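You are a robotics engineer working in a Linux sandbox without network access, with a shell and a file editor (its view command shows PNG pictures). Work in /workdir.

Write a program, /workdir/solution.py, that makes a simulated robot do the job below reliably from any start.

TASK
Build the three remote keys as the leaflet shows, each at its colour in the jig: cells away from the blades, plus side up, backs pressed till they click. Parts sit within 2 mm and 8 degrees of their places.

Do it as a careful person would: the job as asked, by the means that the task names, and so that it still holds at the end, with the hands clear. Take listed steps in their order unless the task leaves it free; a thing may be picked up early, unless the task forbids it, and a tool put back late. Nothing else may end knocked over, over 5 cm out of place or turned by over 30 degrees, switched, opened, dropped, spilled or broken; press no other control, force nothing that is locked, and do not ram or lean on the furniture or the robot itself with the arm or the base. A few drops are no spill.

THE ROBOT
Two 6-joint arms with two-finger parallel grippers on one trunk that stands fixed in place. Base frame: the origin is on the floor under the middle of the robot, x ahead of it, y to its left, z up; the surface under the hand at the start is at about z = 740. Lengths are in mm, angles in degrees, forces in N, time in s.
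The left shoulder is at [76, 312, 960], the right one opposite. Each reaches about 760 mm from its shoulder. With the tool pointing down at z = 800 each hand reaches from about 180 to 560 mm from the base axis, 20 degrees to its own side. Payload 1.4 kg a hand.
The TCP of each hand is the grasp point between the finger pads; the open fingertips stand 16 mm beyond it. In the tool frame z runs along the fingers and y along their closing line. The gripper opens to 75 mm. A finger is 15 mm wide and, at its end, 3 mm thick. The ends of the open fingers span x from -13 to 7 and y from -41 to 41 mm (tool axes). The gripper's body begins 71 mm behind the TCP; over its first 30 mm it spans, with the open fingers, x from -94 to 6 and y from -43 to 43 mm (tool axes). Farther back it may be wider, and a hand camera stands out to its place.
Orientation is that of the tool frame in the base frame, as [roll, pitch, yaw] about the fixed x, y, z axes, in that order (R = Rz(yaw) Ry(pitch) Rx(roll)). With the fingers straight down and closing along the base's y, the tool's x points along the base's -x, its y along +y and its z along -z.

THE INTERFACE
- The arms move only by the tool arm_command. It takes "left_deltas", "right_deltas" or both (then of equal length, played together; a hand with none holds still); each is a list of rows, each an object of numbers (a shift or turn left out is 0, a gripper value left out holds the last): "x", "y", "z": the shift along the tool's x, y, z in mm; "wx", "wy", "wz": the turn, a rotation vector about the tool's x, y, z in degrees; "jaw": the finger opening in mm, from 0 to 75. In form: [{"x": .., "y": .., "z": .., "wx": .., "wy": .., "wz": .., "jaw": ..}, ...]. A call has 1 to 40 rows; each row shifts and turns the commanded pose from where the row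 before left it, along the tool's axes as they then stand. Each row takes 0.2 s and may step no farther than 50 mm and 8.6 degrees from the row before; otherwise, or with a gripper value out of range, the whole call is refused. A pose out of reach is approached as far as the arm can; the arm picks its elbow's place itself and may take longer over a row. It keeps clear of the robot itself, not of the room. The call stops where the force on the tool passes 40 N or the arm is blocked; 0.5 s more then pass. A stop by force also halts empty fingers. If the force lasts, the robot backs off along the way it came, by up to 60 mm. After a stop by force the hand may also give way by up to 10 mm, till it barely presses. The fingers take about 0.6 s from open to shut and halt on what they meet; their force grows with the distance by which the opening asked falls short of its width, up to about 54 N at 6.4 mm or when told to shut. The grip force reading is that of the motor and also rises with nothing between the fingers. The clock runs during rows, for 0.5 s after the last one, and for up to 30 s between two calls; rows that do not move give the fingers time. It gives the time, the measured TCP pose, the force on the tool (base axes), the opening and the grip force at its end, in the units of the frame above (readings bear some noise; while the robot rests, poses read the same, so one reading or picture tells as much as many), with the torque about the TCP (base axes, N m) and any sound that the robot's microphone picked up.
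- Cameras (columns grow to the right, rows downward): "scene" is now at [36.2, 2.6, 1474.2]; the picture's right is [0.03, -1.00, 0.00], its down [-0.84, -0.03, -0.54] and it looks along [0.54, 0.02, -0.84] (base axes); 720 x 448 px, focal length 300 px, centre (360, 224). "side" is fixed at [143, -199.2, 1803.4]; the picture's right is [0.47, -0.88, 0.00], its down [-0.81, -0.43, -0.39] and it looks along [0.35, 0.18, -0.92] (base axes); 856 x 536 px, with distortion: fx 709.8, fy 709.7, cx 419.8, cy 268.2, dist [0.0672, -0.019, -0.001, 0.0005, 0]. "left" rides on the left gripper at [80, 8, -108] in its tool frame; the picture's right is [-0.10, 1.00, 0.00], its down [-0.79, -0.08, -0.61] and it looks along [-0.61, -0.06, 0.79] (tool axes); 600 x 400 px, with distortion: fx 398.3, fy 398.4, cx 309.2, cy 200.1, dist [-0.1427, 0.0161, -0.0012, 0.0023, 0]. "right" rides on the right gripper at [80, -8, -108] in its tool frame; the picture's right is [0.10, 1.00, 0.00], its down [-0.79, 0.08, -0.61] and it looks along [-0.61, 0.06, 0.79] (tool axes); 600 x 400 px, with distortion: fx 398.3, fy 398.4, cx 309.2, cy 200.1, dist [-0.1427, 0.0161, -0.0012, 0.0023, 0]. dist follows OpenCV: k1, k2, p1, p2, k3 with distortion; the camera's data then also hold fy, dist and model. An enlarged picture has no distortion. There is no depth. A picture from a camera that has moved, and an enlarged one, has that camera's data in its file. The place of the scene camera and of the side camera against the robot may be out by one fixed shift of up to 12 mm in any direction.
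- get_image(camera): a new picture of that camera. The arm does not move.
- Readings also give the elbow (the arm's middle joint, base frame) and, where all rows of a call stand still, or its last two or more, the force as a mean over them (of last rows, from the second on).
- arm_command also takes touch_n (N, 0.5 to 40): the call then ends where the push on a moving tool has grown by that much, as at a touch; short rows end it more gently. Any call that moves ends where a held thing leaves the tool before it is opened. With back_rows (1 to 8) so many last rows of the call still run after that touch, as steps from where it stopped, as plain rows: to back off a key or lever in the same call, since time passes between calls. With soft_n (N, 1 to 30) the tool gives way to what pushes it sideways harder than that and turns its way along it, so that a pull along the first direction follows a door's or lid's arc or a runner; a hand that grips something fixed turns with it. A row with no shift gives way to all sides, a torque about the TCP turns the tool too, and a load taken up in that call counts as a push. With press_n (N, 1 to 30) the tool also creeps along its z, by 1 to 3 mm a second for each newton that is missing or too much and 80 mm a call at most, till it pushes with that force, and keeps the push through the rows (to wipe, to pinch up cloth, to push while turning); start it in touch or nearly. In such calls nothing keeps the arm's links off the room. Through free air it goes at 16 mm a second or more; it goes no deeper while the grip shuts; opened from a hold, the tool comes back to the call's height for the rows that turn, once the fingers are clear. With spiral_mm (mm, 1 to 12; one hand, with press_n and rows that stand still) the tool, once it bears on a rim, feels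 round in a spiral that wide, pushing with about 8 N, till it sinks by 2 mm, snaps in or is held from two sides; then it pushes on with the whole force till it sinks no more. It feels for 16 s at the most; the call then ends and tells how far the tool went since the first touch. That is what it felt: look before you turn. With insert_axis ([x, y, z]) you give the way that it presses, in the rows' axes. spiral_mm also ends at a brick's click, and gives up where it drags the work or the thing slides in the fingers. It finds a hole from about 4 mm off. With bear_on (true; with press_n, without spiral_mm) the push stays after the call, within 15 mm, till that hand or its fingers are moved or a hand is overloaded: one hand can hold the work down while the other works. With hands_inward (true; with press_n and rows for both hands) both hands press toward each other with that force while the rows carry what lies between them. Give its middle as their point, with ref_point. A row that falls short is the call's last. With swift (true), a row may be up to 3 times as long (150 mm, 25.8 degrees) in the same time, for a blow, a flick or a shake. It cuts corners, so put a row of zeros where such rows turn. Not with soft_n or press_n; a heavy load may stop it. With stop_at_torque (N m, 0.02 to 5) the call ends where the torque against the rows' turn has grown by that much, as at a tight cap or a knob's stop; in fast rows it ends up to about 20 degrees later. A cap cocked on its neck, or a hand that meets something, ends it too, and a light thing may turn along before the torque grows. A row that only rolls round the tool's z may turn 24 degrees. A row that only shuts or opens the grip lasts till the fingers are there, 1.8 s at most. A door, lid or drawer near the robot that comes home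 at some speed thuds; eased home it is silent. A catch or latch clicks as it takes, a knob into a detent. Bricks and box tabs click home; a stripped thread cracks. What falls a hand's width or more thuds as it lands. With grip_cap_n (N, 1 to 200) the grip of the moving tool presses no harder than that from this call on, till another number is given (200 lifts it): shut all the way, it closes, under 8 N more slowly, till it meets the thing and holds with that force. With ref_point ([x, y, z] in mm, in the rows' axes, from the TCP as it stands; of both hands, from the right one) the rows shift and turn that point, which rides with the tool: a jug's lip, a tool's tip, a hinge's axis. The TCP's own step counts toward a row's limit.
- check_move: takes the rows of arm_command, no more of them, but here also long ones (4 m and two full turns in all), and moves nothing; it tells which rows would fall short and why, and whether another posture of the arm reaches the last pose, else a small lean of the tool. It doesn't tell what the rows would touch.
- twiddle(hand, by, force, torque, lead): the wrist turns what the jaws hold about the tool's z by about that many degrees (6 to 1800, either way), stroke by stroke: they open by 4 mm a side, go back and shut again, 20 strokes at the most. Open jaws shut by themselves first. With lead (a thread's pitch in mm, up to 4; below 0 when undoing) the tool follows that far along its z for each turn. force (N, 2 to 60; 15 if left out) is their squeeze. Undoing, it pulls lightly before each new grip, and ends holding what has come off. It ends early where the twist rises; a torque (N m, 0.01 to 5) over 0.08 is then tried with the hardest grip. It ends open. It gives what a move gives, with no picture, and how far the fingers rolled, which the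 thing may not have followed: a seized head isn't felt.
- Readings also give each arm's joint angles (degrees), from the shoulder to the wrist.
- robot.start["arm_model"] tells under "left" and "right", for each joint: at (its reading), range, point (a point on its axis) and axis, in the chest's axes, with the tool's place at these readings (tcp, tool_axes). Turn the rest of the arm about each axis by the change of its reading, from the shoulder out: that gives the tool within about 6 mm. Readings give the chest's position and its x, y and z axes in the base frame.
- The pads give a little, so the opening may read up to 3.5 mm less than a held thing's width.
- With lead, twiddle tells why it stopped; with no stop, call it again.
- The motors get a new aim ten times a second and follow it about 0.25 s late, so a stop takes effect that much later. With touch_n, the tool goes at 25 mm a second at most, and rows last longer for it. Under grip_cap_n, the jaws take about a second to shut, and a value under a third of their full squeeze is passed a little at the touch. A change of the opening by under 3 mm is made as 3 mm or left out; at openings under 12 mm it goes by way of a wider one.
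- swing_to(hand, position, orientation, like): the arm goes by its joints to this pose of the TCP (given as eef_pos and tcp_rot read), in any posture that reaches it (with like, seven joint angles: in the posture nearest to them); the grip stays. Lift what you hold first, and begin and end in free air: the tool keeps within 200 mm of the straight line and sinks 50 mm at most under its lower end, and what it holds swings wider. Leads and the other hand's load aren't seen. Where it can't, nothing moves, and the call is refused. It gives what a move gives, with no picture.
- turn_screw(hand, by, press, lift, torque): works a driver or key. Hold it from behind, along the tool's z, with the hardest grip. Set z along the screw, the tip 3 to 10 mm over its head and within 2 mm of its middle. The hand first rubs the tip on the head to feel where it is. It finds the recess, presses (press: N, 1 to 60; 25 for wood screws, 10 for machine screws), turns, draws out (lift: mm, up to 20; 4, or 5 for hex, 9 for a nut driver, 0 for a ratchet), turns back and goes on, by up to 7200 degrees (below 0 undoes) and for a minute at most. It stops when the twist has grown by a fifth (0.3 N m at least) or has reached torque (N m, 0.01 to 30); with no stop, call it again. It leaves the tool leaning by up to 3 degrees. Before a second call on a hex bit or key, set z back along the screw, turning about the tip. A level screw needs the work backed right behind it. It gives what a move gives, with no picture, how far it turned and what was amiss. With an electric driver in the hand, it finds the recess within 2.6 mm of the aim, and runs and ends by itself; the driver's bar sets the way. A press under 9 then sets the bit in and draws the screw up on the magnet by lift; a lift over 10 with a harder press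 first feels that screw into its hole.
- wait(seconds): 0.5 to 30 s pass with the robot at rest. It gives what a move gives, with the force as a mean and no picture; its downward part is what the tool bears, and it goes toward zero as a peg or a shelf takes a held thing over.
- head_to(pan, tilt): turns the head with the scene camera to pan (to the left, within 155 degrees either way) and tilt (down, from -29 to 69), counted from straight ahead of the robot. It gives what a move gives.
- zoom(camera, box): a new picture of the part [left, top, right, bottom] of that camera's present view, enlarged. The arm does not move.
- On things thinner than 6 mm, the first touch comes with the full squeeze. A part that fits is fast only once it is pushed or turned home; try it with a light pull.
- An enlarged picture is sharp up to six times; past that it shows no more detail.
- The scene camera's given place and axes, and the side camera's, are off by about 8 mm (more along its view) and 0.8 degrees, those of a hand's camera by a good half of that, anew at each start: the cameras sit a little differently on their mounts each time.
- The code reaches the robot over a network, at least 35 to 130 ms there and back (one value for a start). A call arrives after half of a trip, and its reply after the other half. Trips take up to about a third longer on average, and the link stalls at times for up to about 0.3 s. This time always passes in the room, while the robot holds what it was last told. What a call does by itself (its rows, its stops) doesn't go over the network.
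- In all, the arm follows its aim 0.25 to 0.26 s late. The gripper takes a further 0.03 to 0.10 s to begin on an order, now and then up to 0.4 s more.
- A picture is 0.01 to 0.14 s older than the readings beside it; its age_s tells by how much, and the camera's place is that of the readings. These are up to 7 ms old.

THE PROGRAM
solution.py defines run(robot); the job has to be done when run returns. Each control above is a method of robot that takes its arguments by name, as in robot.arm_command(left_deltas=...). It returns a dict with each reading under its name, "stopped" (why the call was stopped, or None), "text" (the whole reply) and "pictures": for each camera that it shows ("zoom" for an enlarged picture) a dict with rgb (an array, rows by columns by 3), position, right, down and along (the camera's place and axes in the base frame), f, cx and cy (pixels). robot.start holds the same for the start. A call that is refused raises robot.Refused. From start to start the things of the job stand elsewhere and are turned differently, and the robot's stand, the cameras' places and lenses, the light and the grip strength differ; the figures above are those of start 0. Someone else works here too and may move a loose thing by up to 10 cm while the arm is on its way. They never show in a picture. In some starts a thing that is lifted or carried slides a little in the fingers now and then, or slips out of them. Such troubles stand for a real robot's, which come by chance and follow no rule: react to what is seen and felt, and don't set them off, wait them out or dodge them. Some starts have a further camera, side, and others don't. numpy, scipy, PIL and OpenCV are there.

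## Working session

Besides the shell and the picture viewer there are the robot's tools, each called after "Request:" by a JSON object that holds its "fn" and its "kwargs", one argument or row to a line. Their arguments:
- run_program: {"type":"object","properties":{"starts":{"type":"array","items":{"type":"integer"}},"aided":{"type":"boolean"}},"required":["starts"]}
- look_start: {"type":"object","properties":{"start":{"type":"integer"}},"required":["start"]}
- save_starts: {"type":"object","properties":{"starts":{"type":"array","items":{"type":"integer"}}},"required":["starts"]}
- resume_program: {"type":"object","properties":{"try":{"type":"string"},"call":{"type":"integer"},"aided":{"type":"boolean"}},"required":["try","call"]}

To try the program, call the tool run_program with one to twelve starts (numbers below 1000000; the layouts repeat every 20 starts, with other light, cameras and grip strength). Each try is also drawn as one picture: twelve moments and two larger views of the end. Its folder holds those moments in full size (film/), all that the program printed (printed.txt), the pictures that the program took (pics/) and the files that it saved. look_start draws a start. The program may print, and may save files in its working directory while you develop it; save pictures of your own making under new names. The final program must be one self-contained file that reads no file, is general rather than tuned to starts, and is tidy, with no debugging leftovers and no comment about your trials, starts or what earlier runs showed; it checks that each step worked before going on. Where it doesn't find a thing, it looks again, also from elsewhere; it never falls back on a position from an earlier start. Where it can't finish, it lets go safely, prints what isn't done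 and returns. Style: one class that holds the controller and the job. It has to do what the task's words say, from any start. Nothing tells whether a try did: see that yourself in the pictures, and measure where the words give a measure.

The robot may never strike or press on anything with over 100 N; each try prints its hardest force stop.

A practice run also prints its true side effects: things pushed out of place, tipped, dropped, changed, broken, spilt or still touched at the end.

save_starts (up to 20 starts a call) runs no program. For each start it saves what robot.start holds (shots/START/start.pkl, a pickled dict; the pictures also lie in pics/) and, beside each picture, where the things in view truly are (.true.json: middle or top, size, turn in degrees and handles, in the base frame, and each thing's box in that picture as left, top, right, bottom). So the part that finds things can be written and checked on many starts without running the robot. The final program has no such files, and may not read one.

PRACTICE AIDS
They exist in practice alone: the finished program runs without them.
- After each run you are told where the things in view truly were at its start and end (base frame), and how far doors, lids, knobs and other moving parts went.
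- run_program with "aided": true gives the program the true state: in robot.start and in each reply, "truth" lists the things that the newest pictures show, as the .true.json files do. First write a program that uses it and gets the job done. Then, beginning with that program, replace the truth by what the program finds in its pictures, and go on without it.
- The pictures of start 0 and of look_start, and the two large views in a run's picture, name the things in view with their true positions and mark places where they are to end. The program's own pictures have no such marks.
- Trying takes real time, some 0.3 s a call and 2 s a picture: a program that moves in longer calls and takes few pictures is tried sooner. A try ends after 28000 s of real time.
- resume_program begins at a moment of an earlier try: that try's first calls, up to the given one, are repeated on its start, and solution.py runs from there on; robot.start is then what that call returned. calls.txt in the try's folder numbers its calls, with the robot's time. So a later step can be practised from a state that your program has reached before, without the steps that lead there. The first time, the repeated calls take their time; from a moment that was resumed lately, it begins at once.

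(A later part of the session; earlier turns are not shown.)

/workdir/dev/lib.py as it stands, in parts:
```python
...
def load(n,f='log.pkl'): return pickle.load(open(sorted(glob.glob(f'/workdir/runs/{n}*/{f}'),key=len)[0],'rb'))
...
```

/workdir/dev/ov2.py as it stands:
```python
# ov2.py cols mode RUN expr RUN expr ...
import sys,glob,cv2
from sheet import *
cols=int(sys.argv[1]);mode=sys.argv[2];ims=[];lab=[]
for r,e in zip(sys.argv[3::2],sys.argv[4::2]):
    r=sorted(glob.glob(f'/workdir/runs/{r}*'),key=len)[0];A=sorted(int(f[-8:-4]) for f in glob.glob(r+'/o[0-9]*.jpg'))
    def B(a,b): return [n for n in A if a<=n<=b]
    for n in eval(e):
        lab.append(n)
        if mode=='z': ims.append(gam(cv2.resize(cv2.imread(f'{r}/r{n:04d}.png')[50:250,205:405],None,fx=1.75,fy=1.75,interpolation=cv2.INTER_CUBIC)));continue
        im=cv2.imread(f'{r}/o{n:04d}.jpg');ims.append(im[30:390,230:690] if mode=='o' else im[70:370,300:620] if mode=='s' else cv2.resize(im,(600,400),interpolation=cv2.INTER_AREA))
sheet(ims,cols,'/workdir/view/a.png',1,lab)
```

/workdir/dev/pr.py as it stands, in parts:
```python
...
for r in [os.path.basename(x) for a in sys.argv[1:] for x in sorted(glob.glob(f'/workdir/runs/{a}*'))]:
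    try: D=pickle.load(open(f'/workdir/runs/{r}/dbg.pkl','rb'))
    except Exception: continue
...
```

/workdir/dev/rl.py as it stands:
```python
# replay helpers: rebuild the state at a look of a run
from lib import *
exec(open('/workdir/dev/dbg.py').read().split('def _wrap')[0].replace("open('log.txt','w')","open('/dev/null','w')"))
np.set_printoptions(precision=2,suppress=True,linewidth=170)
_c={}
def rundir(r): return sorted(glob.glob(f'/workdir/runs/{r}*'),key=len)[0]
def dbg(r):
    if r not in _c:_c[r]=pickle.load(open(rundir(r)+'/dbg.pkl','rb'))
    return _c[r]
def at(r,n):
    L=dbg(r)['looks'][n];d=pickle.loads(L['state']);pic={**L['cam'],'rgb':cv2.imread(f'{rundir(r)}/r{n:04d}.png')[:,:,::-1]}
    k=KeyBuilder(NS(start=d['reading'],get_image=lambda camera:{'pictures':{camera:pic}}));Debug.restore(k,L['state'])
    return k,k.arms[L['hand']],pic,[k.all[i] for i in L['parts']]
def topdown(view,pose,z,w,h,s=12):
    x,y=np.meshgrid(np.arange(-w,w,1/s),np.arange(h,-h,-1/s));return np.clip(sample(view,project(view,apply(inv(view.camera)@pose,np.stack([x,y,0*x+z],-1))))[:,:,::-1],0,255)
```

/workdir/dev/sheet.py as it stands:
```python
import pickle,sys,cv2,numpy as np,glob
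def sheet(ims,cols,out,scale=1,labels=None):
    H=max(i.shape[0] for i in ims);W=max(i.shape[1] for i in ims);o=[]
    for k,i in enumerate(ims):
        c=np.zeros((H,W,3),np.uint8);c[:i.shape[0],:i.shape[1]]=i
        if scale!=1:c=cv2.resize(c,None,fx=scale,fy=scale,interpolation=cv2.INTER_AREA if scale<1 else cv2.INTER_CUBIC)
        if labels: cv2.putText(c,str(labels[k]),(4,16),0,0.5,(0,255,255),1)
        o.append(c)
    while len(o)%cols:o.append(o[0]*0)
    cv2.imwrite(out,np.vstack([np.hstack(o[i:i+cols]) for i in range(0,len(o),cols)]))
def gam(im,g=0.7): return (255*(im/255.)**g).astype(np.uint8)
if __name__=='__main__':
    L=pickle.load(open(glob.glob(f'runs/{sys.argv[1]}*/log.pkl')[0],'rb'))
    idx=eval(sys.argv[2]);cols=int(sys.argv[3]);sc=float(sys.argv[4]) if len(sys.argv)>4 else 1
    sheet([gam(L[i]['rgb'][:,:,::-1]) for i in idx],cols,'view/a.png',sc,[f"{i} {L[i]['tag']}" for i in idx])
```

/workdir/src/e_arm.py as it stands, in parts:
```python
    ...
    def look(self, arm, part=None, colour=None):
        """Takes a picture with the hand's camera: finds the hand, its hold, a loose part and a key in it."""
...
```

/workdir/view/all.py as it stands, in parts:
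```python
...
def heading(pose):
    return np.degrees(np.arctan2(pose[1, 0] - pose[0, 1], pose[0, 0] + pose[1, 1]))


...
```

Request:
{"fn": "run_program", "kwargs": {
  "starts": [68,70,71,72,73,74,75,76,77,78,79],
  "aided": true
}}

```text
start 68: the program ran to its end; ended at 655 s after 668 calls; force stops 0; side effects: none; picture: runs/037_start68/film.png
truly, at the start (base frame, mm): key shell middle [503.0, 278.0, 759.0], turned -100.0 degrees; circuit board middle [450.0, -140.0, 759.0], turned -95.0 degrees; coin cell middle [606.0, 337.0, 757.0], turned -98.0 degrees; key shell middle [499.0, 218.0, 759.0], turned -95.0 degrees; circuit board middle [461.0, -205.0, 759.0], turned -96.0 degrees; coin cell middle [587.0, 275.0, 752.0], turned -92.0 degrees; key shell middle [511.0, 346.0, 759.0], turned -95.0 degrees; circuit board middle [437.0, -268.0, 759.0], turned -95.0 degrees; coin cell middle [595.0, 210.0, 757.0], turned -91.0 degrees; key back middle [420.0, -362.0, 744.0], turned -156.0 degrees; key back middle [539.0, -149.0, 754.0], turned -95.0 degrees; key back middle [651.0, -192.0, 744.0], turned 180.0 degrees
truly, at the end (base frame, mm): key shell middle [513.0, 111.0, 756.0], turned -95.0 degrees; circuit board middle [494.0, 113.0, 759.0], turned -95.0 degrees; coin cell middle [471.0, 38.0, 760.0], turned -135.0 degrees; key shell middle [506.0, 35.0, 756.0], turned -95.0 degrees; circuit board middle [486.0, 37.0, 759.0], turned -95.0 degrees; coin cell middle [463.0, -37.0, 760.0], turned 61.0 degrees; key shell middle [499.0, -39.0, 756.0], turned -95.0 degrees; circuit board middle [478.0, -38.0, 759.0], turned -95.0 degrees; coin cell middle [479.0, 115.0, 760.0], turned 6.0 degrees; key back middle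 [494.0, 113.0, 763.0], turned -95.0 degrees; key back middle [486.0, 37.0, 763.0], turned -95.0 degrees; key back middle [479.0, -37.0, 763.0], turned -96.0 degrees

start 70: the program ran to its end; ended at 710 s after 726 calls; force stops 0; side effects: none; picture: runs/037_start70/film.png
truly, at the start (base frame, mm): key shell middle [541.0, 91.0, 759.0], turned -90.0 degrees; circuit board middle [495.0, -332.0, 759.0], turned -94.0 degrees; coin cell middle [639.0, 149.0, 757.0], turned -94.0 degrees; key shell middle [523.0, 33.0, 759.0], turned -96.0 degrees; circuit board middle [491.0, -396.0, 759.0], turned -94.0 degrees; coin cell middle [634.0, 103.0, 748.0], turned -85.0 degrees; key shell middle [549.0, 155.0, 759.0], turned -88.0 degrees; circuit board middle [493.0, -455.0, 759.0], turned -90.0 degrees; coin cell middle [633.0, 42.0, 748.0], turned -99.0 degrees; key back middle [708.0, -447.0, 744.0], turned 17.0 degrees; key back middle [600.0, -216.0, 756.0], turned 7.0 degrees; key back middle [581.0, -402.0, 754.0], turned -94.0 degrees
truly, at the end (base frame, mm): key shell middle [551.0, -80.0, 756.0], turned -94.0 degrees; circuit board middle [521.0, -228.0, 759.0], turned -94.0 degrees; coin cell middle [517.0, -77.0, 760.0], turned -115.0 degrees; key shell middle [546.0, -155.0, 756.0], turned -94.0 degrees; circuit board middle [526.0, -153.0, 759.0], turned -94.0 degrees; coin cell middle [512.0, -153.0, 760.0], turned -71.0 degrees; key shell middle [541.0, -230.0, 756.0], turned -94.0 degrees; circuit board middle [532.0, -78.0, 759.0], turned -94.0 degrees; coin cell middle [506.0, -227.0, 760.0], turned -121.0 degrees; key back middle [532.0, -79.0, 763.0], turned 86.0 degrees; key back middle [526.0, -154.0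, 763.0], turned 86.0 degrees; key back middle [522.0, -228.0, 763.0], turned -94.0 degrees

start 71: the program ran to its end; ended at 688 s after 677 calls; force stops 0; side effects: none; picture: runs/037_start71/film.png
truly, at the start (base frame, mm): key shell middle [457.0, 239.0, 759.0], turned -88.0 degrees; circuit board middle [455.0, -187.0, 759.0], turned -88.0 degrees; coin cell middle [551.0, 306.0, 757.0], turned -88.0 degrees; key shell middle [446.0, 182.0, 759.0], turned -88.0 degrees; circuit board middle [456.0, -247.0, 759.0], turned -95.0 degrees; coin cell middle [555.0, 220.0, 748.0], turned -88.0 degrees; key shell middle [460.0, 299.0, 759.0], turned -94.0 degrees; circuit board middle [472.0, -310.0, 759.0], turned -86.0 degrees; coin cell middle [555.0, 178.0, 757.0], turned -88.0 degrees; key back middle [573.0, -439.0, 744.0], turned 139.0 degrees; key back middle [601.0, -161.0, 747.0], turned 53.0 degrees; key back middle [707.0, -283.0, 744.0], turned -126.0 degrees
truly, at the end (base frame, mm): key shell middle [486.0, 69.0, 756.0], turned -88.0 degrees; circuit board middle [467.0, 69.0, 759.0], turned -89.0 degrees; coin cell middle [452.0, 68.0, 760.0], turned -169.0 degrees; key shell middle [489.0, -6.0, 756.0], turned -88.0 degrees; circuit board middle [471.0, -80.0, 759.0], turned -88.0 degrees; coin cell middle [453.0, -6.0, 760.0], turned -117.0 degrees; key shell middle [491.0, -81.0, 756.0], turned -88.0 degrees; circuit board middle [468.0, -6.0, 759.0], turned -88.0 degrees; coin cell middle [456.0, -81.0, 760.0], turned -117.0 degrees; key back middle [466.0, 69.0, 763.0], turned 92.0 degrees; key back middle [469.0, -6.0, 763.0], turned 93.0 degrees; key back middle [471.0, -81.0, 763.0], turned -88.0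 degrees

start 72: the program ran to its end; ended at 731 s after 751 calls; force stops 0; side effects: none; picture: runs/037_start72/film.png
truly, at the start (base frame, mm): key shell middle [501.0, 129.0, 759.0], turned -87.0 degrees; circuit board middle [481.0, -302.0, 759.0], turned -91.0 degrees; coin cell middle [592.0, 184.0, 754.0], turned -85.0 degrees; key shell middle [507.0, 65.0, 759.0], turned -88.0 degrees; circuit board middle [484.0, -371.0, 759.0], turned -98.0 degrees; coin cell middle [582.0, 129.0, 748.0], turned -86.0 degrees; key shell middle [512.0, 193.0, 759.0], turned -98.0 degrees; circuit board middle [483.0, -424.0, 759.0], turned -91.0 degrees; coin cell middle [598.0, 53.0, 757.0], turned -91.0 degrees; key back middle [688.0, -320.0, 744.0], turned 166.0 degrees; key back middle [578.0, -193.0, 756.0], turned -50.0 degrees; key back middle [570.0, -367.0, 754.0], turned -91.0 degrees; leaflet middle [751.0, -42.0, 873.0], turned -90.0 degrees
truly, at the end (base frame, mm): key shell middle [525.0, -47.0, 756.0], turned -91.0 degrees; circuit board middle [502.0, -197.0, 759.0], turned -91.0 degrees; coin cell middle [487.0, -197.0, 760.0], turned 68.0 degrees; key shell middle [524.0, -122.0, 756.0], turned -91.0 degrees; circuit board middle [504.0, -122.0, 759.0], turned -92.0 degrees; coin cell middle [491.0, -47.0, 760.0], turned -115.0 degrees; key shell middle [523.0, -197.0, 756.0], turned -91.0 degrees; circuit board middle [506.0, -46.0, 759.0], turned -90.0 degrees; coin cell middle [490.0, -121.0, 760.0], turned -128.0 degrees; key back middle [505.0, -47.0, 763.0], turned -91.0 degrees; key back middle [504.0, -122.0, 763.0], turned -91.0 degrees; key back middle [503.0, -197.0, 763.0], turned -91.0 degrees
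fit_part: stopped in row 1 (left hand): the held thing left the tool; the commanded pose is now the measured one

start 73: the program ran to its end; ended at 753 s after 755 calls; force stops 0; side effects: none; picture: runs/037_start73/film.png
truly, at the start (base frame, mm): key shell middle [484.0, 160.0, 759.0], turned -85.0 degrees; circuit board middle [475.0, -264.0, 759.0], turned -89.0 degrees; coin cell middle [570.0, 204.0, 748.0], turned -81.0 degrees; key shell middle [486.0, 98.0, 759.0], turned -89.0 degrees; circuit board middle [476.0, -328.0, 759.0], turned -89.0 degrees; coin cell middle [581.0, 163.0, 757.0], turned -89.0 degrees; key shell middle [477.0, 228.0, 759.0], turned -87.0 degrees; circuit board middle [476.0, -392.0, 759.0], turned -89.0 degrees; coin cell middle [574.0, 115.0, 748.0], turned -87.0 degrees; key back middle [655.0, -307.0, 744.0], turned 139.0 degrees; key back middle [580.0, -182.0, 754.0], turned 86.0 degrees; key back middle [566.0, -327.0, 754.0], turned -89.0 degrees
truly, at the end (base frame, mm): key shell middle [511.0, -9.0, 756.0], turned -89.0 degrees; circuit board middle [493.0, -158.0, 759.0], turned -89.0 degrees; coin cell middle [476.0, -8.0, 760.0], turned -138.0 degrees; key shell middle [512.0, -84.0, 756.0], turned -89.0 degrees; circuit board middle [493.0, -84.0, 759.0], turned -90.0 degrees; coin cell middle [478.0, -84.0, 760.0], turned -122.0 degrees; key shell middle [513.0, -158.0, 756.0], turned -89.0 degrees; circuit board middle [491.0, -8.0, 759.0], turned -89.0 degrees; coin cell middle [478.0, -158.0, 760.0], turned -109.0 degrees; key back middle [491.0, -9.0, 763.0], turned 91.0 degrees; key back middle [492.0, -84.0, 763.0], turned 91.0 degrees; key back middle [493.0, -159.0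, 763.0], turned -89.0 degrees
fit_part: a pose is out of reach

start 74: the program ran to its end; ended at 790 s after 774 calls; force stops 0; side effects: none; picture: runs/037_start74/film.png
truly, at the start (base frame, mm): key shell middle [497.0, 218.0, 759.0], turned -94.0 degrees; circuit board middle [466.0, -199.0, 759.0], turned -91.0 degrees; coin cell middle [574.0, 275.0, 748.0], turned -104.0 degrees; key shell middle [496.0, 157.0, 759.0], turned -87.0 degrees; circuit board middle [465.0, -267.0, 759.0], turned -86.0 degrees; coin cell middle [585.0, 220.0, 757.0], turned -87.0 degrees; key shell middle [490.0, 287.0, 759.0], turned -92.0 degrees; circuit board middle [463.0, -327.0, 759.0], turned -91.0 degrees; coin cell middle [584.0, 178.0, 748.0], turned -87.0 degrees; key back middle [714.0, -273.0, 744.0], turned -21.0 degrees; key back middle [617.0, -20.0, 744.0], turned 82.0 degrees; key back middle [554.0, -266.0, 754.0], turned -91.0 degrees
truly, at the end (base frame, mm): key shell middle [511.0, 55.0, 756.0], turned -91.0 degrees; circuit board middle [492.0, 56.0, 759.0], turned -91.0 degrees; coin cell middle [476.0, 56.0, 760.0], turned 52.0 degrees; key shell middle [509.0, -19.0, 756.0], turned -91.0 degrees; circuit board middle [487.0, -94.0, 759.0], turned -91.0 degrees; coin cell middle [475.0, -18.0, 760.0], turned -116.0 degrees; key shell middle [508.0, -95.0, 756.0], turned -91.0 degrees; circuit board middle [490.0, -18.0, 759.0], turned -91.0 degrees; coin cell middle [472.0, -93.0, 760.0], turned -71.0 degrees; key back middle [491.0, 56.0, 763.0], turned 89.0 degrees; key back middle [489.0, -18.0, 763.0], turned 89.0 degrees; key back middle [488.0, -95.0, 763.0], turned -91.0 degrees
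fit_part: a back was lost in dragging
fit_part: a back was lost in dragging

start 75: the program ran to its end; ended at 583 s after 545 calls; force stops 0; side effects: none; picture: runs/037_start75/film.png
truly, at the start (base frame, mm): key shell middle [453.0, 273.0, 759.0], turned -88.0 degrees; circuit board middle [447.0, -151.0, 759.0], turned -89.0 degrees; coin cell middle [554.0, 324.0, 748.0], turned -87.0 degrees; key shell middle [470.0, 206.0, 759.0], turned -95.0 degrees; circuit board middle [448.0, -215.0, 759.0], turned -89.0 degrees; coin cell middle [536.0, 264.0, 748.0], turned -96.0 degrees; key shell middle [470.0, 337.0, 759.0], turned -83.0 degrees; circuit board middle [449.0, -279.0, 759.0], turned -89.0 degrees; coin cell middle [553.0, 213.0, 757.0], turned -89.0 degrees; key back middle [493.0, -367.0, 744.0], turned -97.0 degrees; key back middle [537.0, -150.0, 754.0], turned -89.0 degrees; key back middle [538.0, -214.0, 754.0], turned -89.0 degrees
truly, at the end (base frame, mm): key shell middle [483.0, 106.0, 756.0], turned -89.0 degrees; circuit board middle [464.0, 106.0, 759.0], turned -89.0 degrees; coin cell middle [449.0, 30.0, 760.0], turned 94.0 degrees; key shell middle [484.0, 30.0, 756.0], turned -89.0 degrees; circuit board middle [465.0, -45.0, 759.0], turned -90.0 degrees; coin cell middle [449.0, 106.0, 760.0], turned -172.0 degrees; key shell middle [485.0, -45.0, 756.0], turned -89.0 degrees; circuit board middle [465.0, 30.0, 759.0], turned -89.0 degrees; coin cell middle [450.0, -45.0, 760.0], turned -130.0 degrees; key back middle [463.0, 106.0, 763.0], turned -89.0 degrees; key back middle [464.0, 30.0, 763.0], turned -89.0 degrees; key back middle [465.0, -45.0, 763.0], turned -90.0 degrees

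start 76: the program ran to its end; ended at 702 s after 694 calls; force stops 0; side effects: none; picture: runs/037_start76/film.png
truly, at the start (base frame, mm): key shell middle [478.0, 223.0, 759.0], turned -99.0 degrees; circuit board middle [459.0, -204.0, 759.0], turned -91.0 degrees; coin cell middle [561.0, 285.0, 752.0], turned -88.0 degrees; key shell middle [478.0, 158.0, 759.0], turned -91.0 degrees; circuit board middle [459.0, -268.0, 759.0], turned -91.0 degrees; coin cell middle [564.0, 234.0, 748.0], turned -86.0 degrees; key shell middle [479.0, 286.0, 759.0], turned -91.0 degrees; circuit board middle [458.0, -332.0, 759.0], turned -91.0 degrees; coin cell middle [559.0, 170.0, 748.0], turned -95.0 degrees; key back middle [676.0, -300.0, 744.0], turned -114.0 degrees; key back middle [628.0, -32.0, 744.0], turned 164.0 degrees; key back middle [549.0, -269.0, 754.0], turned -91.0 degrees
truly, at the end (base frame, mm): key shell middle [501.0, 51.0, 756.0], turned -91.0 degrees; circuit board middle [482.0, 51.0, 759.0], turned -91.0 degrees; coin cell middle [465.0, -99.0, 760.0], turned 70.0 degrees; key shell middle [501.0, -24.0, 756.0], turned -91.0 degrees; circuit board middle [480.0, -99.0, 759.0], turned -91.0 degrees; coin cell middle [466.0, 52.0, 760.0], turned -130.0 degrees; key shell middle [500.0, -99.0, 756.0], turned -91.0 degrees; circuit board middle [481.0, -24.0, 759.0], turned -90.0 degrees; coin cell middle [467.0, -23.0, 760.0], turned -123.0 degrees; key back middle [481.0, 51.0, 763.0], turned -90.0 degrees; key back middle [481.0, -24.0, 763.0], turned 90.0 degrees; key back middle [480.0, -99.0, 763.0], turned -91.0 degrees

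start 77: the program ran to its end; ended at 641 s after 702 calls; force stops 0; side effects: none; picture: runs/037_start77/film.png
truly, at the start (base frame, mm): key shell middle [500.0, 232.0, 759.0], turned -93.0 degrees; circuit board middle [493.0, -195.0, 759.0], turned -87.0 degrees; coin cell middle [580.0, 300.0, 757.0], turned -87.0 degrees; key shell middle [495.0, 169.0, 759.0], turned -89.0 degrees; circuit board middle [498.0, -258.0, 759.0], turned -86.0 degrees; coin cell middle [583.0, 236.0, 757.0], turned -87.0 degrees; key shell middle [488.0, 294.0, 759.0], turned -88.0 degrees; circuit board middle [500.0, -323.0, 759.0], turned -87.0 degrees; coin cell middle [586.0, 197.0, 748.0], turned -93.0 degrees; key back middle [591.0, -425.0, 744.0], turned -143.0 degrees; key back middle [583.0, -191.0, 754.0], turned -87.0 degrees; key back middle [586.0, -258.0, 754.0], turned -87.0 degrees
truly, at the end (base frame, mm): key shell middle [520.0, 62.0, 756.0], turned -87.0 degrees; circuit board middle [500.0, 60.0, 759.0], turned -87.0 degrees; coin cell middle [485.0, 59.0, 760.0], turned -123.0 degrees; key shell middle [524.0, -13.0, 756.0], turned -87.0 degrees; circuit board middle [504.0, -14.0, 759.0], turned -87.0 degrees; coin cell middle [489.0, -14.0, 760.0], turned -116.0 degrees; key shell middle [527.0, -88.0, 756.0], turned -87.0 degrees; circuit board middle [508.0, -90.0, 759.0], turned -87.0 degrees; coin cell middle [493.0, -91.0, 760.0], turned -95.0 degrees; key back middle [500.0, 61.0, 763.0], turned -87.0 degrees; key back middle [504.0, -14.0, 763.0], turned -87.0 degrees; key back middle [507.0, -89.0, 763.0], turned -87.0 degrees

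start 78: the program ran to its end; ended at 571 s after 574 calls; force stops 0; side effects: none; picture: runs/037_start78/film.png
truly, at the start (base frame, mm): key shell middle [483.0, 246.0, 759.0], turned -83.0 degrees; circuit board middle [468.0, -188.0, 759.0], turned -88.0 degrees; coin cell middle [572.0, 295.0, 753.0], turned -80.0 degrees; key shell middle [472.0, 182.0, 759.0], turned -95.0 degrees; circuit board middle [460.0, -246.0, 759.0], turned -90.0 degrees; coin cell middle [573.0, 243.0, 757.0], turned -90.0 degrees; key shell middle [477.0, 308.0, 759.0], turned -90.0 degrees; circuit board middle [463.0, -306.0, 759.0], turned -87.0 degrees; coin cell middle [575.0, 197.0, 748.0], turned -91.0 degrees; key back middle [559.0, -419.0, 744.0], turned 103.0 degrees; key back middle [550.0, -183.0, 754.0], turned -90.0 degrees; key back middle [675.0, -300.0, 744.0], turned -162.0 degrees
truly, at the end (base frame, mm): key shell middle [501.0, 73.0, 756.0], turned -90.0 degrees; circuit board middle [480.0, 74.0, 759.0], turned -90.0 degrees; coin cell middle [466.0, -76.0, 760.0], turned -45.0 degrees; key shell middle [501.0, -2.0, 756.0], turned -90.0 degrees; circuit board middle [481.0, -76.0, 759.0], turned -90.0 degrees; coin cell middle [464.0, 74.0, 760.0], turned -155.0 degrees; key shell middle [500.0, -77.0, 756.0], turned -90.0 degrees; circuit board middle [480.0, -2.0, 759.0], turned -90.0 degrees; coin cell middle [465.0, -2.0, 760.0], turned -170.0 degrees; key back middle [481.0, 73.0, 763.0], turned 90.0 degrees; key back middle [481.0, -2.0, 763.0], turned -90.0 degrees; key back middle [480.0, -77.0, 763.0], turned -90.0 degrees

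start 79: the program ran to its end; ended at 695 s after 657 calls; force stops 0; side effects: none; picture: runs/037_start79/film.png
truly, at the start (base frame, mm): key shell middle [457.0, 256.0, 759.0], turned -84.0 degrees; circuit board middle [487.0, -169.0, 759.0], turned -84.0 degrees; coin cell middle [545.0, 330.0, 757.0], turned -84.0 degrees; key shell middle [452.0, 194.0, 759.0], turned -82.0 degrees; circuit board middle [500.0, -229.0, 759.0], turned -85.0 degrees; coin cell middle [545.0, 263.0, 755.0], turned -69.0 degrees; key shell middle [457.0, 321.0, 759.0], turned -89.0 degrees; circuit board middle [512.0, -291.0, 759.0], turned -84.0 degrees; coin cell middle [540.0, 214.0, 748.0], turned -76.0 degrees; key back middle [686.0, -222.0, 744.0], turned -16.0 degrees; key back middle [619.0, -132.0, 747.0], turned -142.0 degrees; key back middle [584.0, -223.0, 754.0], turned -84.0 degrees
truly, at the end (base frame, mm): key shell middle [499.0, 89.0, 756.0], turned -84.0 degrees; circuit board middle [480.0, 87.0, 759.0], turned -83.0 degrees; coin cell middle [465.0, 85.0, 760.0], turned -148.0 degrees; key shell middle [507.0, 14.0, 756.0], turned -84.0 degrees; circuit board middle [496.0, -62.0, 759.0], turned -84.0 degrees; coin cell middle [481.0, -64.0, 760.0], turned -163.0 degrees; key shell middle [515.0, -60.0, 756.0], turned -84.0 degrees; circuit board middle [487.0, 12.0, 759.0], turned -84.0 degrees; coin cell middle [472.0, 11.0, 760.0], turned -97.0 degrees; key back middle [479.0, 87.0, 763.0], turned 97.0 degrees; key back middle [487.0, 12.0, 764.0], turned -82.0 degrees; key back middle [495.0, -62.0, 763.0], turned -84.0 degrees
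```

```bash
cd /workdir; cat > dev/ck.py <<'E'
# ck.py RUN... : end state by the truth of the last head view
import sys,glob,pickle,numpy as np
for r in [x for a in sys.argv[1:] for x in sorted(glob.glob(f'/workdir/runs/{a}_*'))]:
    D=pickle.load(open(r+'/dbg.pkl','rb'));T=D['heads'][max(D['heads'])]['truth'];o=[]
    S=[t for t in T if t['name']=='key shell']
    for t in T:
        z={'key shell':756,'circuit board':759,'coin cell':760,'key back':763}.get(t['name'])
        if z:
            s=min(S,key=lambda s:np.linalg.norm(np.subtract(s['centre'],t['centre'])));dy=(t['yaw']-s['yaw']+90)%180-90
            if t['centre'][2]!=z or t['tilt']>0 or (abs(dy)>1 and 'cell' not in t['name']): o.append((t['name'],t['centre'],t['tilt'],dy))
    if o: print(r[14:],o)
E
python3 dev/ck.py 029 031 036 037 | cut -c1-250; dev/sm 037 | sed 's/([^)]*)//g' | cut -c1-600; dev/lg 037_start79 530 612 | grep -v servo
```

```text
029_start0 [('circuit board', [478.0, -52.0, 759.0], 1, 0.0), ('coin cell', [462.0, -53.0, 760.0], 1, -35.0)]
029_start31 [('coin cell', [456.0, -82.0, 760.0], 1, -26.0)]
029_start6 [('key back', [468.0, -4.0, 764.0], 0, 0.0)]
036_start63 [('key back', [472.0, 61.0, 764.0], 2, 2.0)]
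036_start68 [('key shell', [378.0, 146.0, 744.0], 0, 0.0), ('circuit board', [348.0, -4.0, 744.0], 0, 0.0), ('coin cell', [606.0, 337.0, 757.0], 0, -3.0), ('coin cell', [587.0, 275.0, 752.0], 29, 3.0), ('coin cell', [595.0, 210.0, 757.0], 0, 4.0), ('
037_start79 [('key back', [487.0, 12.0, 764.0], 1, 2.0)]
== 037_start68 |17 shR |74 shW |108 shB |150 boR |184 boW |218 boB |262 ceR  N |338 ceW  N  |399 ceB SD  N |496 baR SD T556:2.9[-3.2 3.0 1.0] P11 |566 baW P14  |618 baB P11 END 658
== 037_start70 |17 shR SD |76 shW |109 shB SD SD |202 boR |233 boW |265 boB |304 ceR N  |357 ceW  N |442 ceB N |570 baR P11 |621 baW P11  |661 baB T706:2.9[-0.6 -2.9 0.6] P11  END 716
== 037_start71 |17 shR |53 shW |84 shB |143 boR |184 boW |216 boB T247:2.9[-2.4 -2.5 3.0] |262 ceR  N  |305 ceW N  |393 ceB N  |457 baR T494:2.9[-1.8 -1.8 1.8] P11 |504 baW P17  |580 baB DRAG SEARCH P11 END 667
== 037_start72 |17 shR |57 shW |105 shB SD SD |199 boR |235 boW |270 boB T307:2.9[-1.8 -1.5 2.4] |322 ceR !383 SLIP |393 ceR  N  |410 ceW  N  N  N  |505 ceB SD N  |597 baR P11 |648 baW T677:2.5[-1.7 -2.2 1.6] P11  |687 baB P14 END 741
== 037_start73 |17 shR |51 shW |86 shB SD SD |179 boR |214 boW |243 boB |288 ceR  N  |382 ceW N |434 ceB !499 a pose is out of reach SD |526 ceB N |589 baR T627:2.9[-1.0 -3.1 0.3] P14 |638 baW P14  |693 baB T734:2.5[-1.2 -2.3 1.6] P14 END 745
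== 037_start74 |17 shR |44 shW |77 shB SD |147 boR N  |199 boW |230 boB |275 ceR  N |356 ceW  N |402 ceB N |504 baR DRAG SEARCH DRAG SEARCH !543 a back was lost in dragging |553 baR DRAG SEARCH !579 a back was lost in dragging |589 baR SEARCH P11 |651 baW P14  |707 baB P11 END 764
== 037_start75 |17 shR |50 shW |79 shB |119 boR |151 boW |184 boB T214:2.9[-1.8 -2.3 2.8] |229 ceR N |280 ceW N |323 ceB N |372 baR SD P11 |441 baW P11  |485 baB T524:2.9[-1.8 -2.5 0.9] P14 END 535
== 037_start76 |17 shR |46 shW |77 shB SD |142 boR |169 boW |211 boB |255 ceR N |322 ceW N |404 ceB SD  N |523 baR P11 |565 baW DRAG SEARCH T619:2.9[-0.8 -1.9 0.9] P11 |629 baB P11 END 684
== 037_start77 |17 shR |58 shW |98 shB SD |166 boR |217 boW |254 boB |298 ceR  N  |376 ceW N |435 ceB  N |549 baR T592:2.5[-1.9 -2.1 2.6] P11 |602 baW P11  |651 baB T682:2.5[-0.9 -2.3 1.4] P11 END 692
== 037_start78 |17 shR |43 shW |81 shB |122 boR |154 boW |184 boB |222 ceR  N  N |281 ceW N |338 ceB SD N |438 baR P11 |482 baW P11  |520 baB P14 END 564
== 037_start79 |17 shR |49 shW |79 shB SD |139 boR |175 boW |212 boB T241:2.9[-1.8 -1.8 2.3] |256 ceR  N  |322 ceW  N |425 ceB SD  N |517 baR P5 |565 baW T597:2.9[-1.9 -1.9 1.8] P11  |607 baB P14 END 647
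530 jaw 64.5 67.3 21.6
532 look r cam 0.00/0/0 jump 0.1 0.1 held 0.81 [-7.2 -0.1 -18.8 -38.6 -1.7 -91.2] at [675.7 -227.8 787.5 1.4 -0.4 -107.6]
533 INSERT right red 0
534 look r cam 0.82/412/1 jump 0.9 0.3 held 0.78 [-7.2 -0.1 -18.8 -38.5 -1.8 -91.2] at [493.8 63.1 793.7 0.2 -0.3 5.8]
536 look r cam 0.72/334/1 jump 0.5 0.2 held 0.81 [-7.1 -0.1 -18.8 -38.5 -1.7 -91.2] at [489.9 75.7 769.7 -0.1 0.7 6.2]
536 SNAP_ON right red 0
536 TUCK_IN right red 0
539 look r cam 0.69/355/2 jump 2.0 0.1 held 0.79 [-7.1 -0.1 -18.9 -38.4 -1.7 -91.2] at [491.3 77.2 763.5 1.9 -0.7 5.9]
550 look r cam 0.66/364/2 jump 0.8 0.1 held 0.80 [-7.1 -0.1 -18.9 -38.5 -1.7 -91.2] at [493.6 75.9 764.1 1.7 -1.0 5.9]
552 look r cam 0.65/358/2 jump 0.6 0.1 held 0.81 [-7.1 -0.1 -18.9 -38.5 -1.8 -91.1] at [494.5 77.0 762.6 1.8 -1.2 5.9]
553 SOUND heard: snap ['stopped', 'text', 'time', 'chest position', 'chest axes', 'head pan, tilt', 'heard', 'truth', 'pictures']
557 tucked 2.1 [-0.4 -2.1 1.0]
559 jaw 60.0 66.9 55.2
559 pressed 5 [-4.2 -3.5 4.3]
561 look r cam 0.72/310/1 jump 0.8 0.2 held 0.64 [-7.0 -0.1 -18.8 -38.4 -1.8 -91.2] at [492.5 74.9 759.4 0.3 -0.3 6.1]
561 LET_GO right 12
562 jaw 80.0 75.0 0.0
565 look r cam 0.89/526/1 jump 1.1 0.3
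565 SEATED? shell [0.6 -0.2 -0.3 0.4 0.5] flat [-0.1 -0.3 -0.2] 0.83 0.85
565 FIT_PART back white
565 plan 119 right turn 180 tool [627.2 -147.0 764.2 0 -28.3 37.5] w 68 0.0s
565 PICK back7 
565 plan 119 right turn 180 tool [627.2 -147.0 764.2 0 -28.3 37.5] w 68 0.0s
567 look r cam 0.81/76/1 jump 0.5 0.3 back 0.85 [630.1 -146.7 743.6 10.5 0.2 127.3]
569 look r cam 0.78/121/1 jump 0.5 0.1 back 0.80 [630.3 -146.1 743.3 10.2 0.2 127.3]
572 look r cam 0.79/118/1 jump 0.3 0.1 back 0.78 [630.3 -146.0 743.3 10.2 0.2 127.3]
574 look r cam 0.75/119/1 jump 0.8 0.1 back 0.75 [630.2 -145.9 743.3 10.2 0.2 127.3]
575 jaw 64.5 67.3 27.0
577 look r cam 0.90/92/1 jump 0.7 0.4 held 0.78 [-7.2 -0.3 -17.1 39.7 0.8 90.0] at [618.8 -154.5 794.1 9.2 1.3 127.1]
578 INSERT right white 180
579 look r cam 0.80/454/1 jump 1.3 0.3 held 0.75 [-7.3 -0.3 -17.1 39.6 0.8 90.0] at [502.4 -12.0 798.5 -0.1 0.3 -174.0]
581 look r cam 0.67/442/2 jump 1.7 0.1 held 0.78 [-7.3 -0.2 -17.1 39.6 0.9 90.0] at [500.9 0.3 771.2 0 -0.2 -173.6]
581 SNAP_ON right white 180
581 TUCK_IN right white 180
585 look r cam 0.70/427/1 jump 1.5 0.1 held 0.76 [-7.3 -0.2 -17.1 39.7 0.9 90.0] at [501.5 2.3 764.8 -2.0 0.8 -174.3]
588 look r cam 0.67/433/2 jump 0.7 0.2 held 0.74 [-7.3 -0.2 -17.1 39.6 0.9 90.0] at [501.9 0.6 764.8 -2.1 0.8 -174.3]
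590 look r cam 0.63/418/2 jump 0.6 0.1 held 0.82 [-7.2 -0.2 -17.1 39.7 0.9 90.0] at [501.9 0.4 760.3 -1.9 0.7 -173.9]
597 tucked 2.9 [-1.9 -1.9 1.8]
599 jaw 60.0 67.1 55.0
601 SOUND heard: snap ['stopped', 'text', 'time', 'chest position', 'chest axes', 'head pan, tilt', 'heard', 'truth', 'pictures']
601 pressed 11 [-1.3 -0.1 12.4]
603 look r cam 0.67/410/2 jump 0.4 0.1 held 0.83 [-7.2 -0.2 -17.1 39.7 0.9 90.0] at [499.9 -0.8 759.7 -0.5 -0.3 -173.6]
603 LET_GO right 12
604 jaw 80.0 75.0 0.1
607 look r cam 0.85/550/1 jump 0.6 0.3
607 SEATED? shell [3.6 0.8 -1.5 3.9 4.8] flat [0.1 -0.4 0.1] 0.82 0.88
607 FIT_PART back blue
607 plan 47 right turn 180 tool [593.8 -236.5 769.3 0 -15.0 5.8] w 38 0.0s
607 PICK back8 
607 plan 47 right turn 180 tool [593.8 -236.5 769.3 0 -15.0 5.8] w 38 0.0s
609 look r cam 0.97/125/1 jump 0.2 0.2 back 0.98 [595.8 -236.1 749.0 0 0.0 -174.2]F
611 look r cam 0.90/120/1 jump 0.2 0.2 back 0.89 [595.9 -236.1 749.0 0 0.0 -174.2]F
```

```bash
cd /workdir/dev; python3 ov2.py 3 o 037_start79 "[577,581,588,590,603,552]"; cat > t.py <<'E'
from rl import *
for r,N in(('037_start79',(579,581,585,588,590,603,607)),('036_start63',(549,551,560,563,580))):
  D=dbg(r)
  for n in N:
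    k,arm,pic,P=at(r,n);k.look(arm,colour='white')
    print(n,[(t['name'][4:],t['centre'],t['yaw']%180-90,t['tilt']) for t in D['looks'][n]['truth'] if abs(t['centre'][1]-(12 if '79' in r else 62))<25 and 'key' in t['name']],'bel shell %.1f nest %.1f'%(heading(k.all[1].pose),heading(k.jig.pose)),'back %.1f'%(heading(k.all[7].pose)%180))
E
python3 t.py
```

```text
579 [('shell', [508.0, 15.0, 756.0], 6.0, 0), ('back', [489.0, 1.0, 803.0], 8.0, 2)] bel shell 6.0 nest 5.9 back 6.0
581 [('shell', [508.0, 15.0, 756.0], 6.0, 0), ('back', [488.0, 13.0, 775.0], 8.0, 2)] bel shell 5.9 nest 5.9 back 6.3
585 [('shell', [508.0, 15.0, 756.0], 6.0, 0), ('back', [488.0, 15.0, 769.0], 8.0, 1)] bel shell 5.8 nest 5.9 back 5.7
588 [('shell', [508.0, 15.0, 756.0], 6.0, 0), ('back', [489.0, 13.0, 769.0], 8.0, 1)] bel shell 6.2 nest 5.9 back 5.7
590 [('shell', [508.0, 15.0, 756.0], 6.0, 0), ('back', [489.0, 13.0, 764.0], 8.0, 1)] bel shell 6.2 nest 5.9 back 6.1
603 [('shell', [507.0, 14.0, 756.0], 6.0, 0), ('back', [487.0, 12.0, 764.0], 8.0, 1)] bel shell 6.2 nest 5.9 back 6.4
607 [('shell', [507.0, 14.0, 756.0], 6.0, 0), ('back', [487.0, 12.0, 764.0], 8.0, 1)] bel shell 6.2 nest 5.9 back 6.4
549 [('shell', [493.0, 64.0, 756.0], 7.0, 0), ('back', [477.0, 50.0, 804.0], 7.0, 1)] bel shell 7.1 nest 6.5 back 6.3
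551 [('shell', [493.0, 64.0, 756.0], 7.0, 0), ('back', [473.0, 61.0, 773.0], 8.0, 2)] bel shell 7.3 nest 6.5 back 6.5
560 [('shell', [493.0, 64.0, 756.0], 7.0, 0), ('back', [473.0, 63.0, 769.0], 8.0, 0)] bel shell 7.2 nest 6.5 back 7.3
563 [('shell', [493.0, 64.0, 756.0], 7.0, 0), ('back', [475.0, 64.0, 766.0], 8.0, 1)] bel shell 7.7 nest 6.5 back 7.3
580 [('shell', [492.0, 64.0, 756.0], 7.0, 0), ('back', [472.0, 62.0, 764.0], 9.0, 1)] bel shell 7.5 nest 6.5 back 7.6
```

View /workdir/view/a.png

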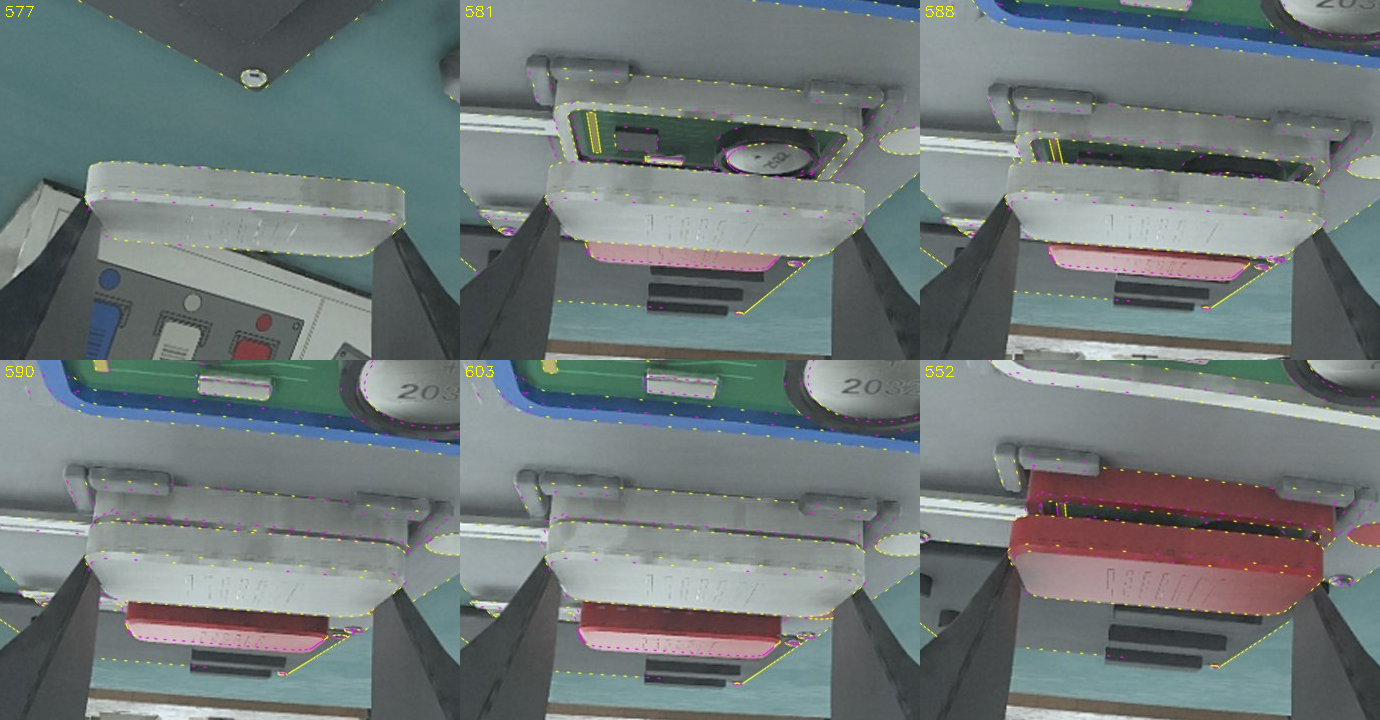

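```bash
cd /workdir; dev/lg 037_start73 434 530 | cut -c1-140 | head -32; dev/lg 037_start74 504 600 | cut -c1-130
```

```text
434 INK 0.266 o0.66 [0]
434 FIT_PART cell blue
434 plan 103 left turn 0 tool [563.1 122.0 761.8 0 -40.0 -32.6] w 20 0.7s
434 PICK cell9 
434 plan 103 left turn 0 tool [563.1 122.0 761.8 0 -40.0 -32.6] w 20 0.8s
436 look l cam 0.69/611/2 jump 0.6 0.2 cell 0.98 [569.2 117.9 746.0 0 0 17.4]F
437 INK 0.181 o0.50 [0]
439 look l cam 0.65/447/2 jump 0.8 0.2 cell 0.93 [569.0 117.9 746.0 0 0 17.4]F
445 servo 6 left [1.0 -0.3 0.7 -0.2 -0.7 0.0] F [-7.2 2.0 2.3]
446 look l cam 0.63/396/2 jump 0.8 0.2 cell 0.97 [569.1 118.2 746.0 0 0 17.4]F
458 servo 12 left [1.0 -0.2 1.0 -0.2 -0.7 0.1] F [0.6 -0.2 5.3]
459 look l cam 0.62/370/2 jump 0.3 0.1 cell 0.93 [569.1 118.1 746.0 0 0 17.4]F
471 servo 12 left [1.4 0.1 1.6 -0.2 -0.4 -0.1] F [0.4 -0.8 4.1]
472 look l cam 0.61/373/2 jump 0.8 0.1 cell 0.88 [569.2 118.2 746.0 0 0 17.4]F
480 servo 8 left [0.7 -0.8 0.9 -0.3 -0.7 0.2] F [0.8 -0.8 5.3]
481 look l cam 0.63/364/2 jump 0.5 0.1 cell 0.94 [569.1 118.2 746.0 0 0 17.4]F
482 jaw 16.5 18.5 22.2
484 look l cam 0.67/561/2 jump 0.8 0.3 held 0.76 [-4.1 -0.2 -17.4 25.7 23.5 53.5] at [552.9 127.8 790.0 -5.8 -3.3 15.4]
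485 INSERT left blue 0
486 look l cam 0.78/640/1 jump 0.9 0.2 held 0.59 [-4.1 -0.2 -17.4 25.7 23.5 53.5] at [466.9 -146.0 795.6 -0.2 -0.2 0.7]
488 look l cam 0.74/636/1 jump 0.6 0.1 held 0.62 [-4.1 -0.1 -17.4 25.7 23.5 53.5] at [475.1 -155.1 770.4 0.1 0 0.6]
498 servo 10 left [0.2 -0.5 -1.1 -0.2 -0.2 0.0] F [0.9 -0.8 1.0]
499 look l cam 0.72/638/1 jump 0.4 0.1 held 0.71 [-3.1 -0.8 -18.2 14.4 24.3 41.5] at [476.0 -158.0 762.9 -6.2 -3.9 -10.1]
499 TROUBLE insert a pose is out of reach
499 TROUBLE fit_part a pose is out of reach
499 RECOVER
499 SET_DOWN left 
502 look l cam 0.70/883/2 jump 0.7 0.2 held 0.58 [-3.1 -0.7 -18.2 14.4 24.4 41.6] at [341.8 -41.8 793.6 0.1 0.6 -13.5]
504 servo 2 left [-0.4 0.9 -0.9 0.6 0.3 0.2] F [3.5 -2.9 -1.5]
505 look l cam 0.65/656/2 jump 0.8 0.2 held 0.53 [-3.1 -0.7 -18.2 14.5 24.4 41.6] at [354.5 -51.2 751.5 0.4 0.3 -13.8]
511 servo 6 left [-0.3 0.3 1.5 0.2 0.1 0.1] F [-1.3 2.3 4.0]
511 LET_GO left 8
504 FIT_PART back red
504 PICK back6 
506 look r cam 0.79/84/1 jump 1.2 0.7 back 0.80 [713.5 -275.5 740.0 0 0.0 -112.8]F
506 DRAG back6
506 plan 177 right turn None tool [698.6 -264.3 758.5 0 -45.0 -22.8] w 68 0.0s
506 plan 166 right turn None tool [689.4 -255.1 758.5 0 -45.0 -22.8] w 68 0.0s
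506 plan 159 right turn None tool [680.2 -245.9 758.5 0 -45.0 -22.8] w 68 0.0s
506 plan 156 right turn None tool [671.8 -237.4 758.5 0 -45.0 -22.8] w 68 0.0s
506 plan 170 right turn None tool [695.1 -272.8 758.5 0 -45.0 -22.8] w 68 0.0s
506 plan 158 right turn None tool [682.1 -272.8 758.5 0 -45.0 -22.8] w 68 0.0s
506 plan 153 right turn None tool [669.1 -272.8 758.5 0 -45.0 -22.8] w 68 0.0s
506 plan 149 right turn None tool [658.0 -273.1 759.1 0 -40.0 -22.8] w 68 0.0s
506 plan 173 right turn None tool [698.6 -281.3 758.5 0 -45.0 -22.8] w 68 0.0s
506 plan 161 right turn None tool [689.4 -290.4 758.5 0 -45.0 -22.8] w 68 0.0s
506 plan 155 right turn None tool [680.2 -299.6 758.5 0 -45.0 -22.8] w 68 0.0s
506 plan 152 right turn None tool [671.8 -308.1 758.5 0 -45.0 -22.8] w 68 0.0s
506 plan 192 right turn None tool [707.1 -284.8 758.5 0 -45.0 -22.8] w 68 0.0s
506 plan 189 right turn None tool [707.1 -297.8 758.5 0 -45.0 -22.8] w 68 0.0s
506 plan 186 right turn None tool [707.1 -310.8 758.5 0 -45.0 -22.8] w 68 0.0s
506 plan 185 right turn None tool [707.1 -322.8 758.5 0 -45.0 -22.8] w 68 0.0s
509 look r cam 0.00/0/0 jump 0.4 0.2
510 servo 1 left [-1.0 -0.3 0.8 -0.1 0.1 -0.1] F [-6.3 0.4 2.2]
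517 SEARCH back6 False
520 look r cam 0.88/55/1 jump 1.0 0.2
522 look r cam 0.79/53/1 jump 0.5 0.1
524 look r cam 0.87/84/1 jump 0.6 0.5 back 0.87 [712.8 -275.2 740.0 0 0.0 -112.7]F
524 DRAG back6
524 plan 177 right turn None tool [697.9 -264.0 758.5 0 -45.0 -22.7] w 68 0.0s
524 plan 166 right turn None tool [688.8 -254.9 758.5 0 -45.0 -22.7] w 68 0.0s
524 plan 159 right turn None tool [679.6 -245.7 758.5 0 -45.0 -22.7] w 68 0.0s
524 plan 156 right turn None tool [671.1 -237.2 758.5 0 -45.0 -22.7] w 68 0.0s
524 plan 169 right turn None tool [694.4 -272.5 758.5 0 -45.0 -22.7] w 68 0.0s
524 plan 158 right turn None tool [681.4 -272.5 758.5 0 -45.0 -22.7] w 68 0.0s
524 plan 153 right turn None tool [668.4 -272.5 758.5 0 -45.0 -22.7] w 68 0.0s
524 plan 149 right turn None tool [657.3 -272.9 759.1 0 -40.0 -22.7] w 68 0.0s
524 plan 173 right turn None tool [697.9 -281.0 758.5 0 -45.0 -22.7] w 68 0.0s
524 plan 161 right turn None tool [688.8 -290.2 758.5 0 -45.0 -22.7] w 68 0.0s
524 plan 155 right turn None tool [679.6 -299.4 758.5 0 -45.0 -22.7] w 68 0.0s
524 plan 152 right turn None tool [671.1 -307.9 758.5 0 -45.0 -22.7] w 68 0.0s
524 plan 191 right turn None tool [706.4 -284.5 758.5 0 -45.0 -22.7] w 68 0.0s
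524 plan 188 right turn None tool [706.4 -297.5 758.5 0 -45.0 -22.7] w 68 0.0s
524 plan 185 right turn None tool [706.4 -310.5 758.5 0 -45.0 -22.7] w 68 0.0s
524 plan 184 right turn None tool [706.4 -322.5 758.5 0 -45.0 -22.7] w 68 0.0s
527 look r cam 0.00/0/0 jump 0.2 0.2
529 servo 2 left [0.0 0.1 -0.1 -0.1 0.3 0.1] F [-2.2 -0.3 0.6]
536 SEARCH back6 False
539 look r cam 0.90/56/1 jump 0.7 0.2
541 look r cam 0.75/66/1 jump 0.8 0.1
543 look r cam 0.89/62/1 jump 0.2 0.2
543 TROUBLE drag a back was lost in dragging
543 TROUBLE pick a back was lost in dragging
543 TROUBLE fit_part a back was lost in dragging
543 RECOVER
543 SURVEY
553 FIT_PART back red
553 PICK back6 
555 look r cam 0.84/84/1 jump 0.7 0.5 back 0.83 [711.8 -274.8 740.0 0 0 67.0]F
555 DRAG back6
555 plan 175 right turn None tool [696.9 -263.6 758.5 0 -45.0 -23.0] w 68 0.0s
555 plan 165 right turn None tool [687.7 -254.4 758.5 0 -45.0 -23.0] w 68 0.0s
555 plan 159 right turn None tool [678.5 -245.2 758.5 0 -45.0 -23.0] w 68 0.0s
555 plan 155 right turn None tool [670.0 -236.8 758.5 0 -45.0 -23.0] w 68 0.0s
555 plan 168 right turn None tool [693.4 -272.1 758.5 0 -45.0 -23.0] w 68 0.0s
555 plan 157 right turn None tool [680.4 -272.1 758.5 0 -45.0 -23.0] w 68 0.0s
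555 plan 153 right turn None tool [667.4 -272.1 758.5 0 -45.0 -23.0] w 68 0.0s
555 plan 149 right turn None tool [656.2 -272.5 759.1 0 -40.0 -23.0] w 68 0.0s
555 plan 172 right turn None tool [696.9 -280.6 758.5 0 -45.0 -23.0] w 68 0.0s
555 plan 161 right turn None tool [687.7 -289.8 758.5 0 -45.0 -23.0] w 68 0.0s
555 plan 155 right turn None tool [678.5 -299.0 758.5 0 -45.0 -23.0] w 68 0.0s
555 plan 152 right turn None tool [670.0 -307.5 758.5 0 -45.0 -23.0] w 68 0.0s
555 plan 189 right turn None tool [705.4 -284.1 758.5 0 -45.0 -23.0] w 68 0.0s
555 plan 186 right turn None tool [705.4 -297.1 758.5 0 -45.0 -23.0] w 68 0.0s
555 plan 184 right turn None tool [705.4 -310.1 758.5 0 -45.0 -23.0] w 68 0.0s
555 plan 182 right turn None tool [705.4 -322.1 758.5 0 -45.0 -23.0] w 68 0.0s
558 look r cam 0.00/0/0 jump 0.3 0.2
564 servo 6 left [0.9 -0.1 1.1 0 0.3 0.1] F [3.6 -0.3 -1.4]
572 SEARCH back6 False
575 look r cam 0.93/52/1 jump 0.9 0.2
577 look r cam 0.83/98/1 jump 0.7 0.1
579 look r cam 0.93/49/1 jump 0.4 0.1
579 TROUBLE drag a back was lost in dragging
579 TROUBLE pick a back was lost in dragging
579 TROUBLE fit_part a back was lost in dragging
579 RECOVER
579 SURVEY
589 FIT_PART back red
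589 SEARCH back6 True
591 look r cam 0.90/62/1 jump 1.5 0.4
591 plan 172 right turn 0 tool [696.1 -270.3 762.6 -2.0 -45.0 -24.3] w 68 0.0s
591 PICK back6 
591 plan 172 right turn 0 tool [696.1 -270.3 762.6 -2.0 -45.0 -24.3] w 68 0.0s
593 look r cam 0.00/0/0 jump 1.0 0.3 back 0.77 [706.0 -273.0 741.7 0.4 -0.7 -113.5]
595 look r cam 0.76/78/1 jump 2.4 0.6 back 0.80 [707.6 -273.7 741.3 1.4 -0.3 -112.9]
597 servo 2 left [-0.2 -0.4 -1.5 0 0 0.1] F [-5.1 -1.3 0.5]
598 look r cam 0.74/78/1 jump 1.6 0.1 back 0.68 [707.5 -273.6 741.3 1.4 -0.3 -112.9]
```

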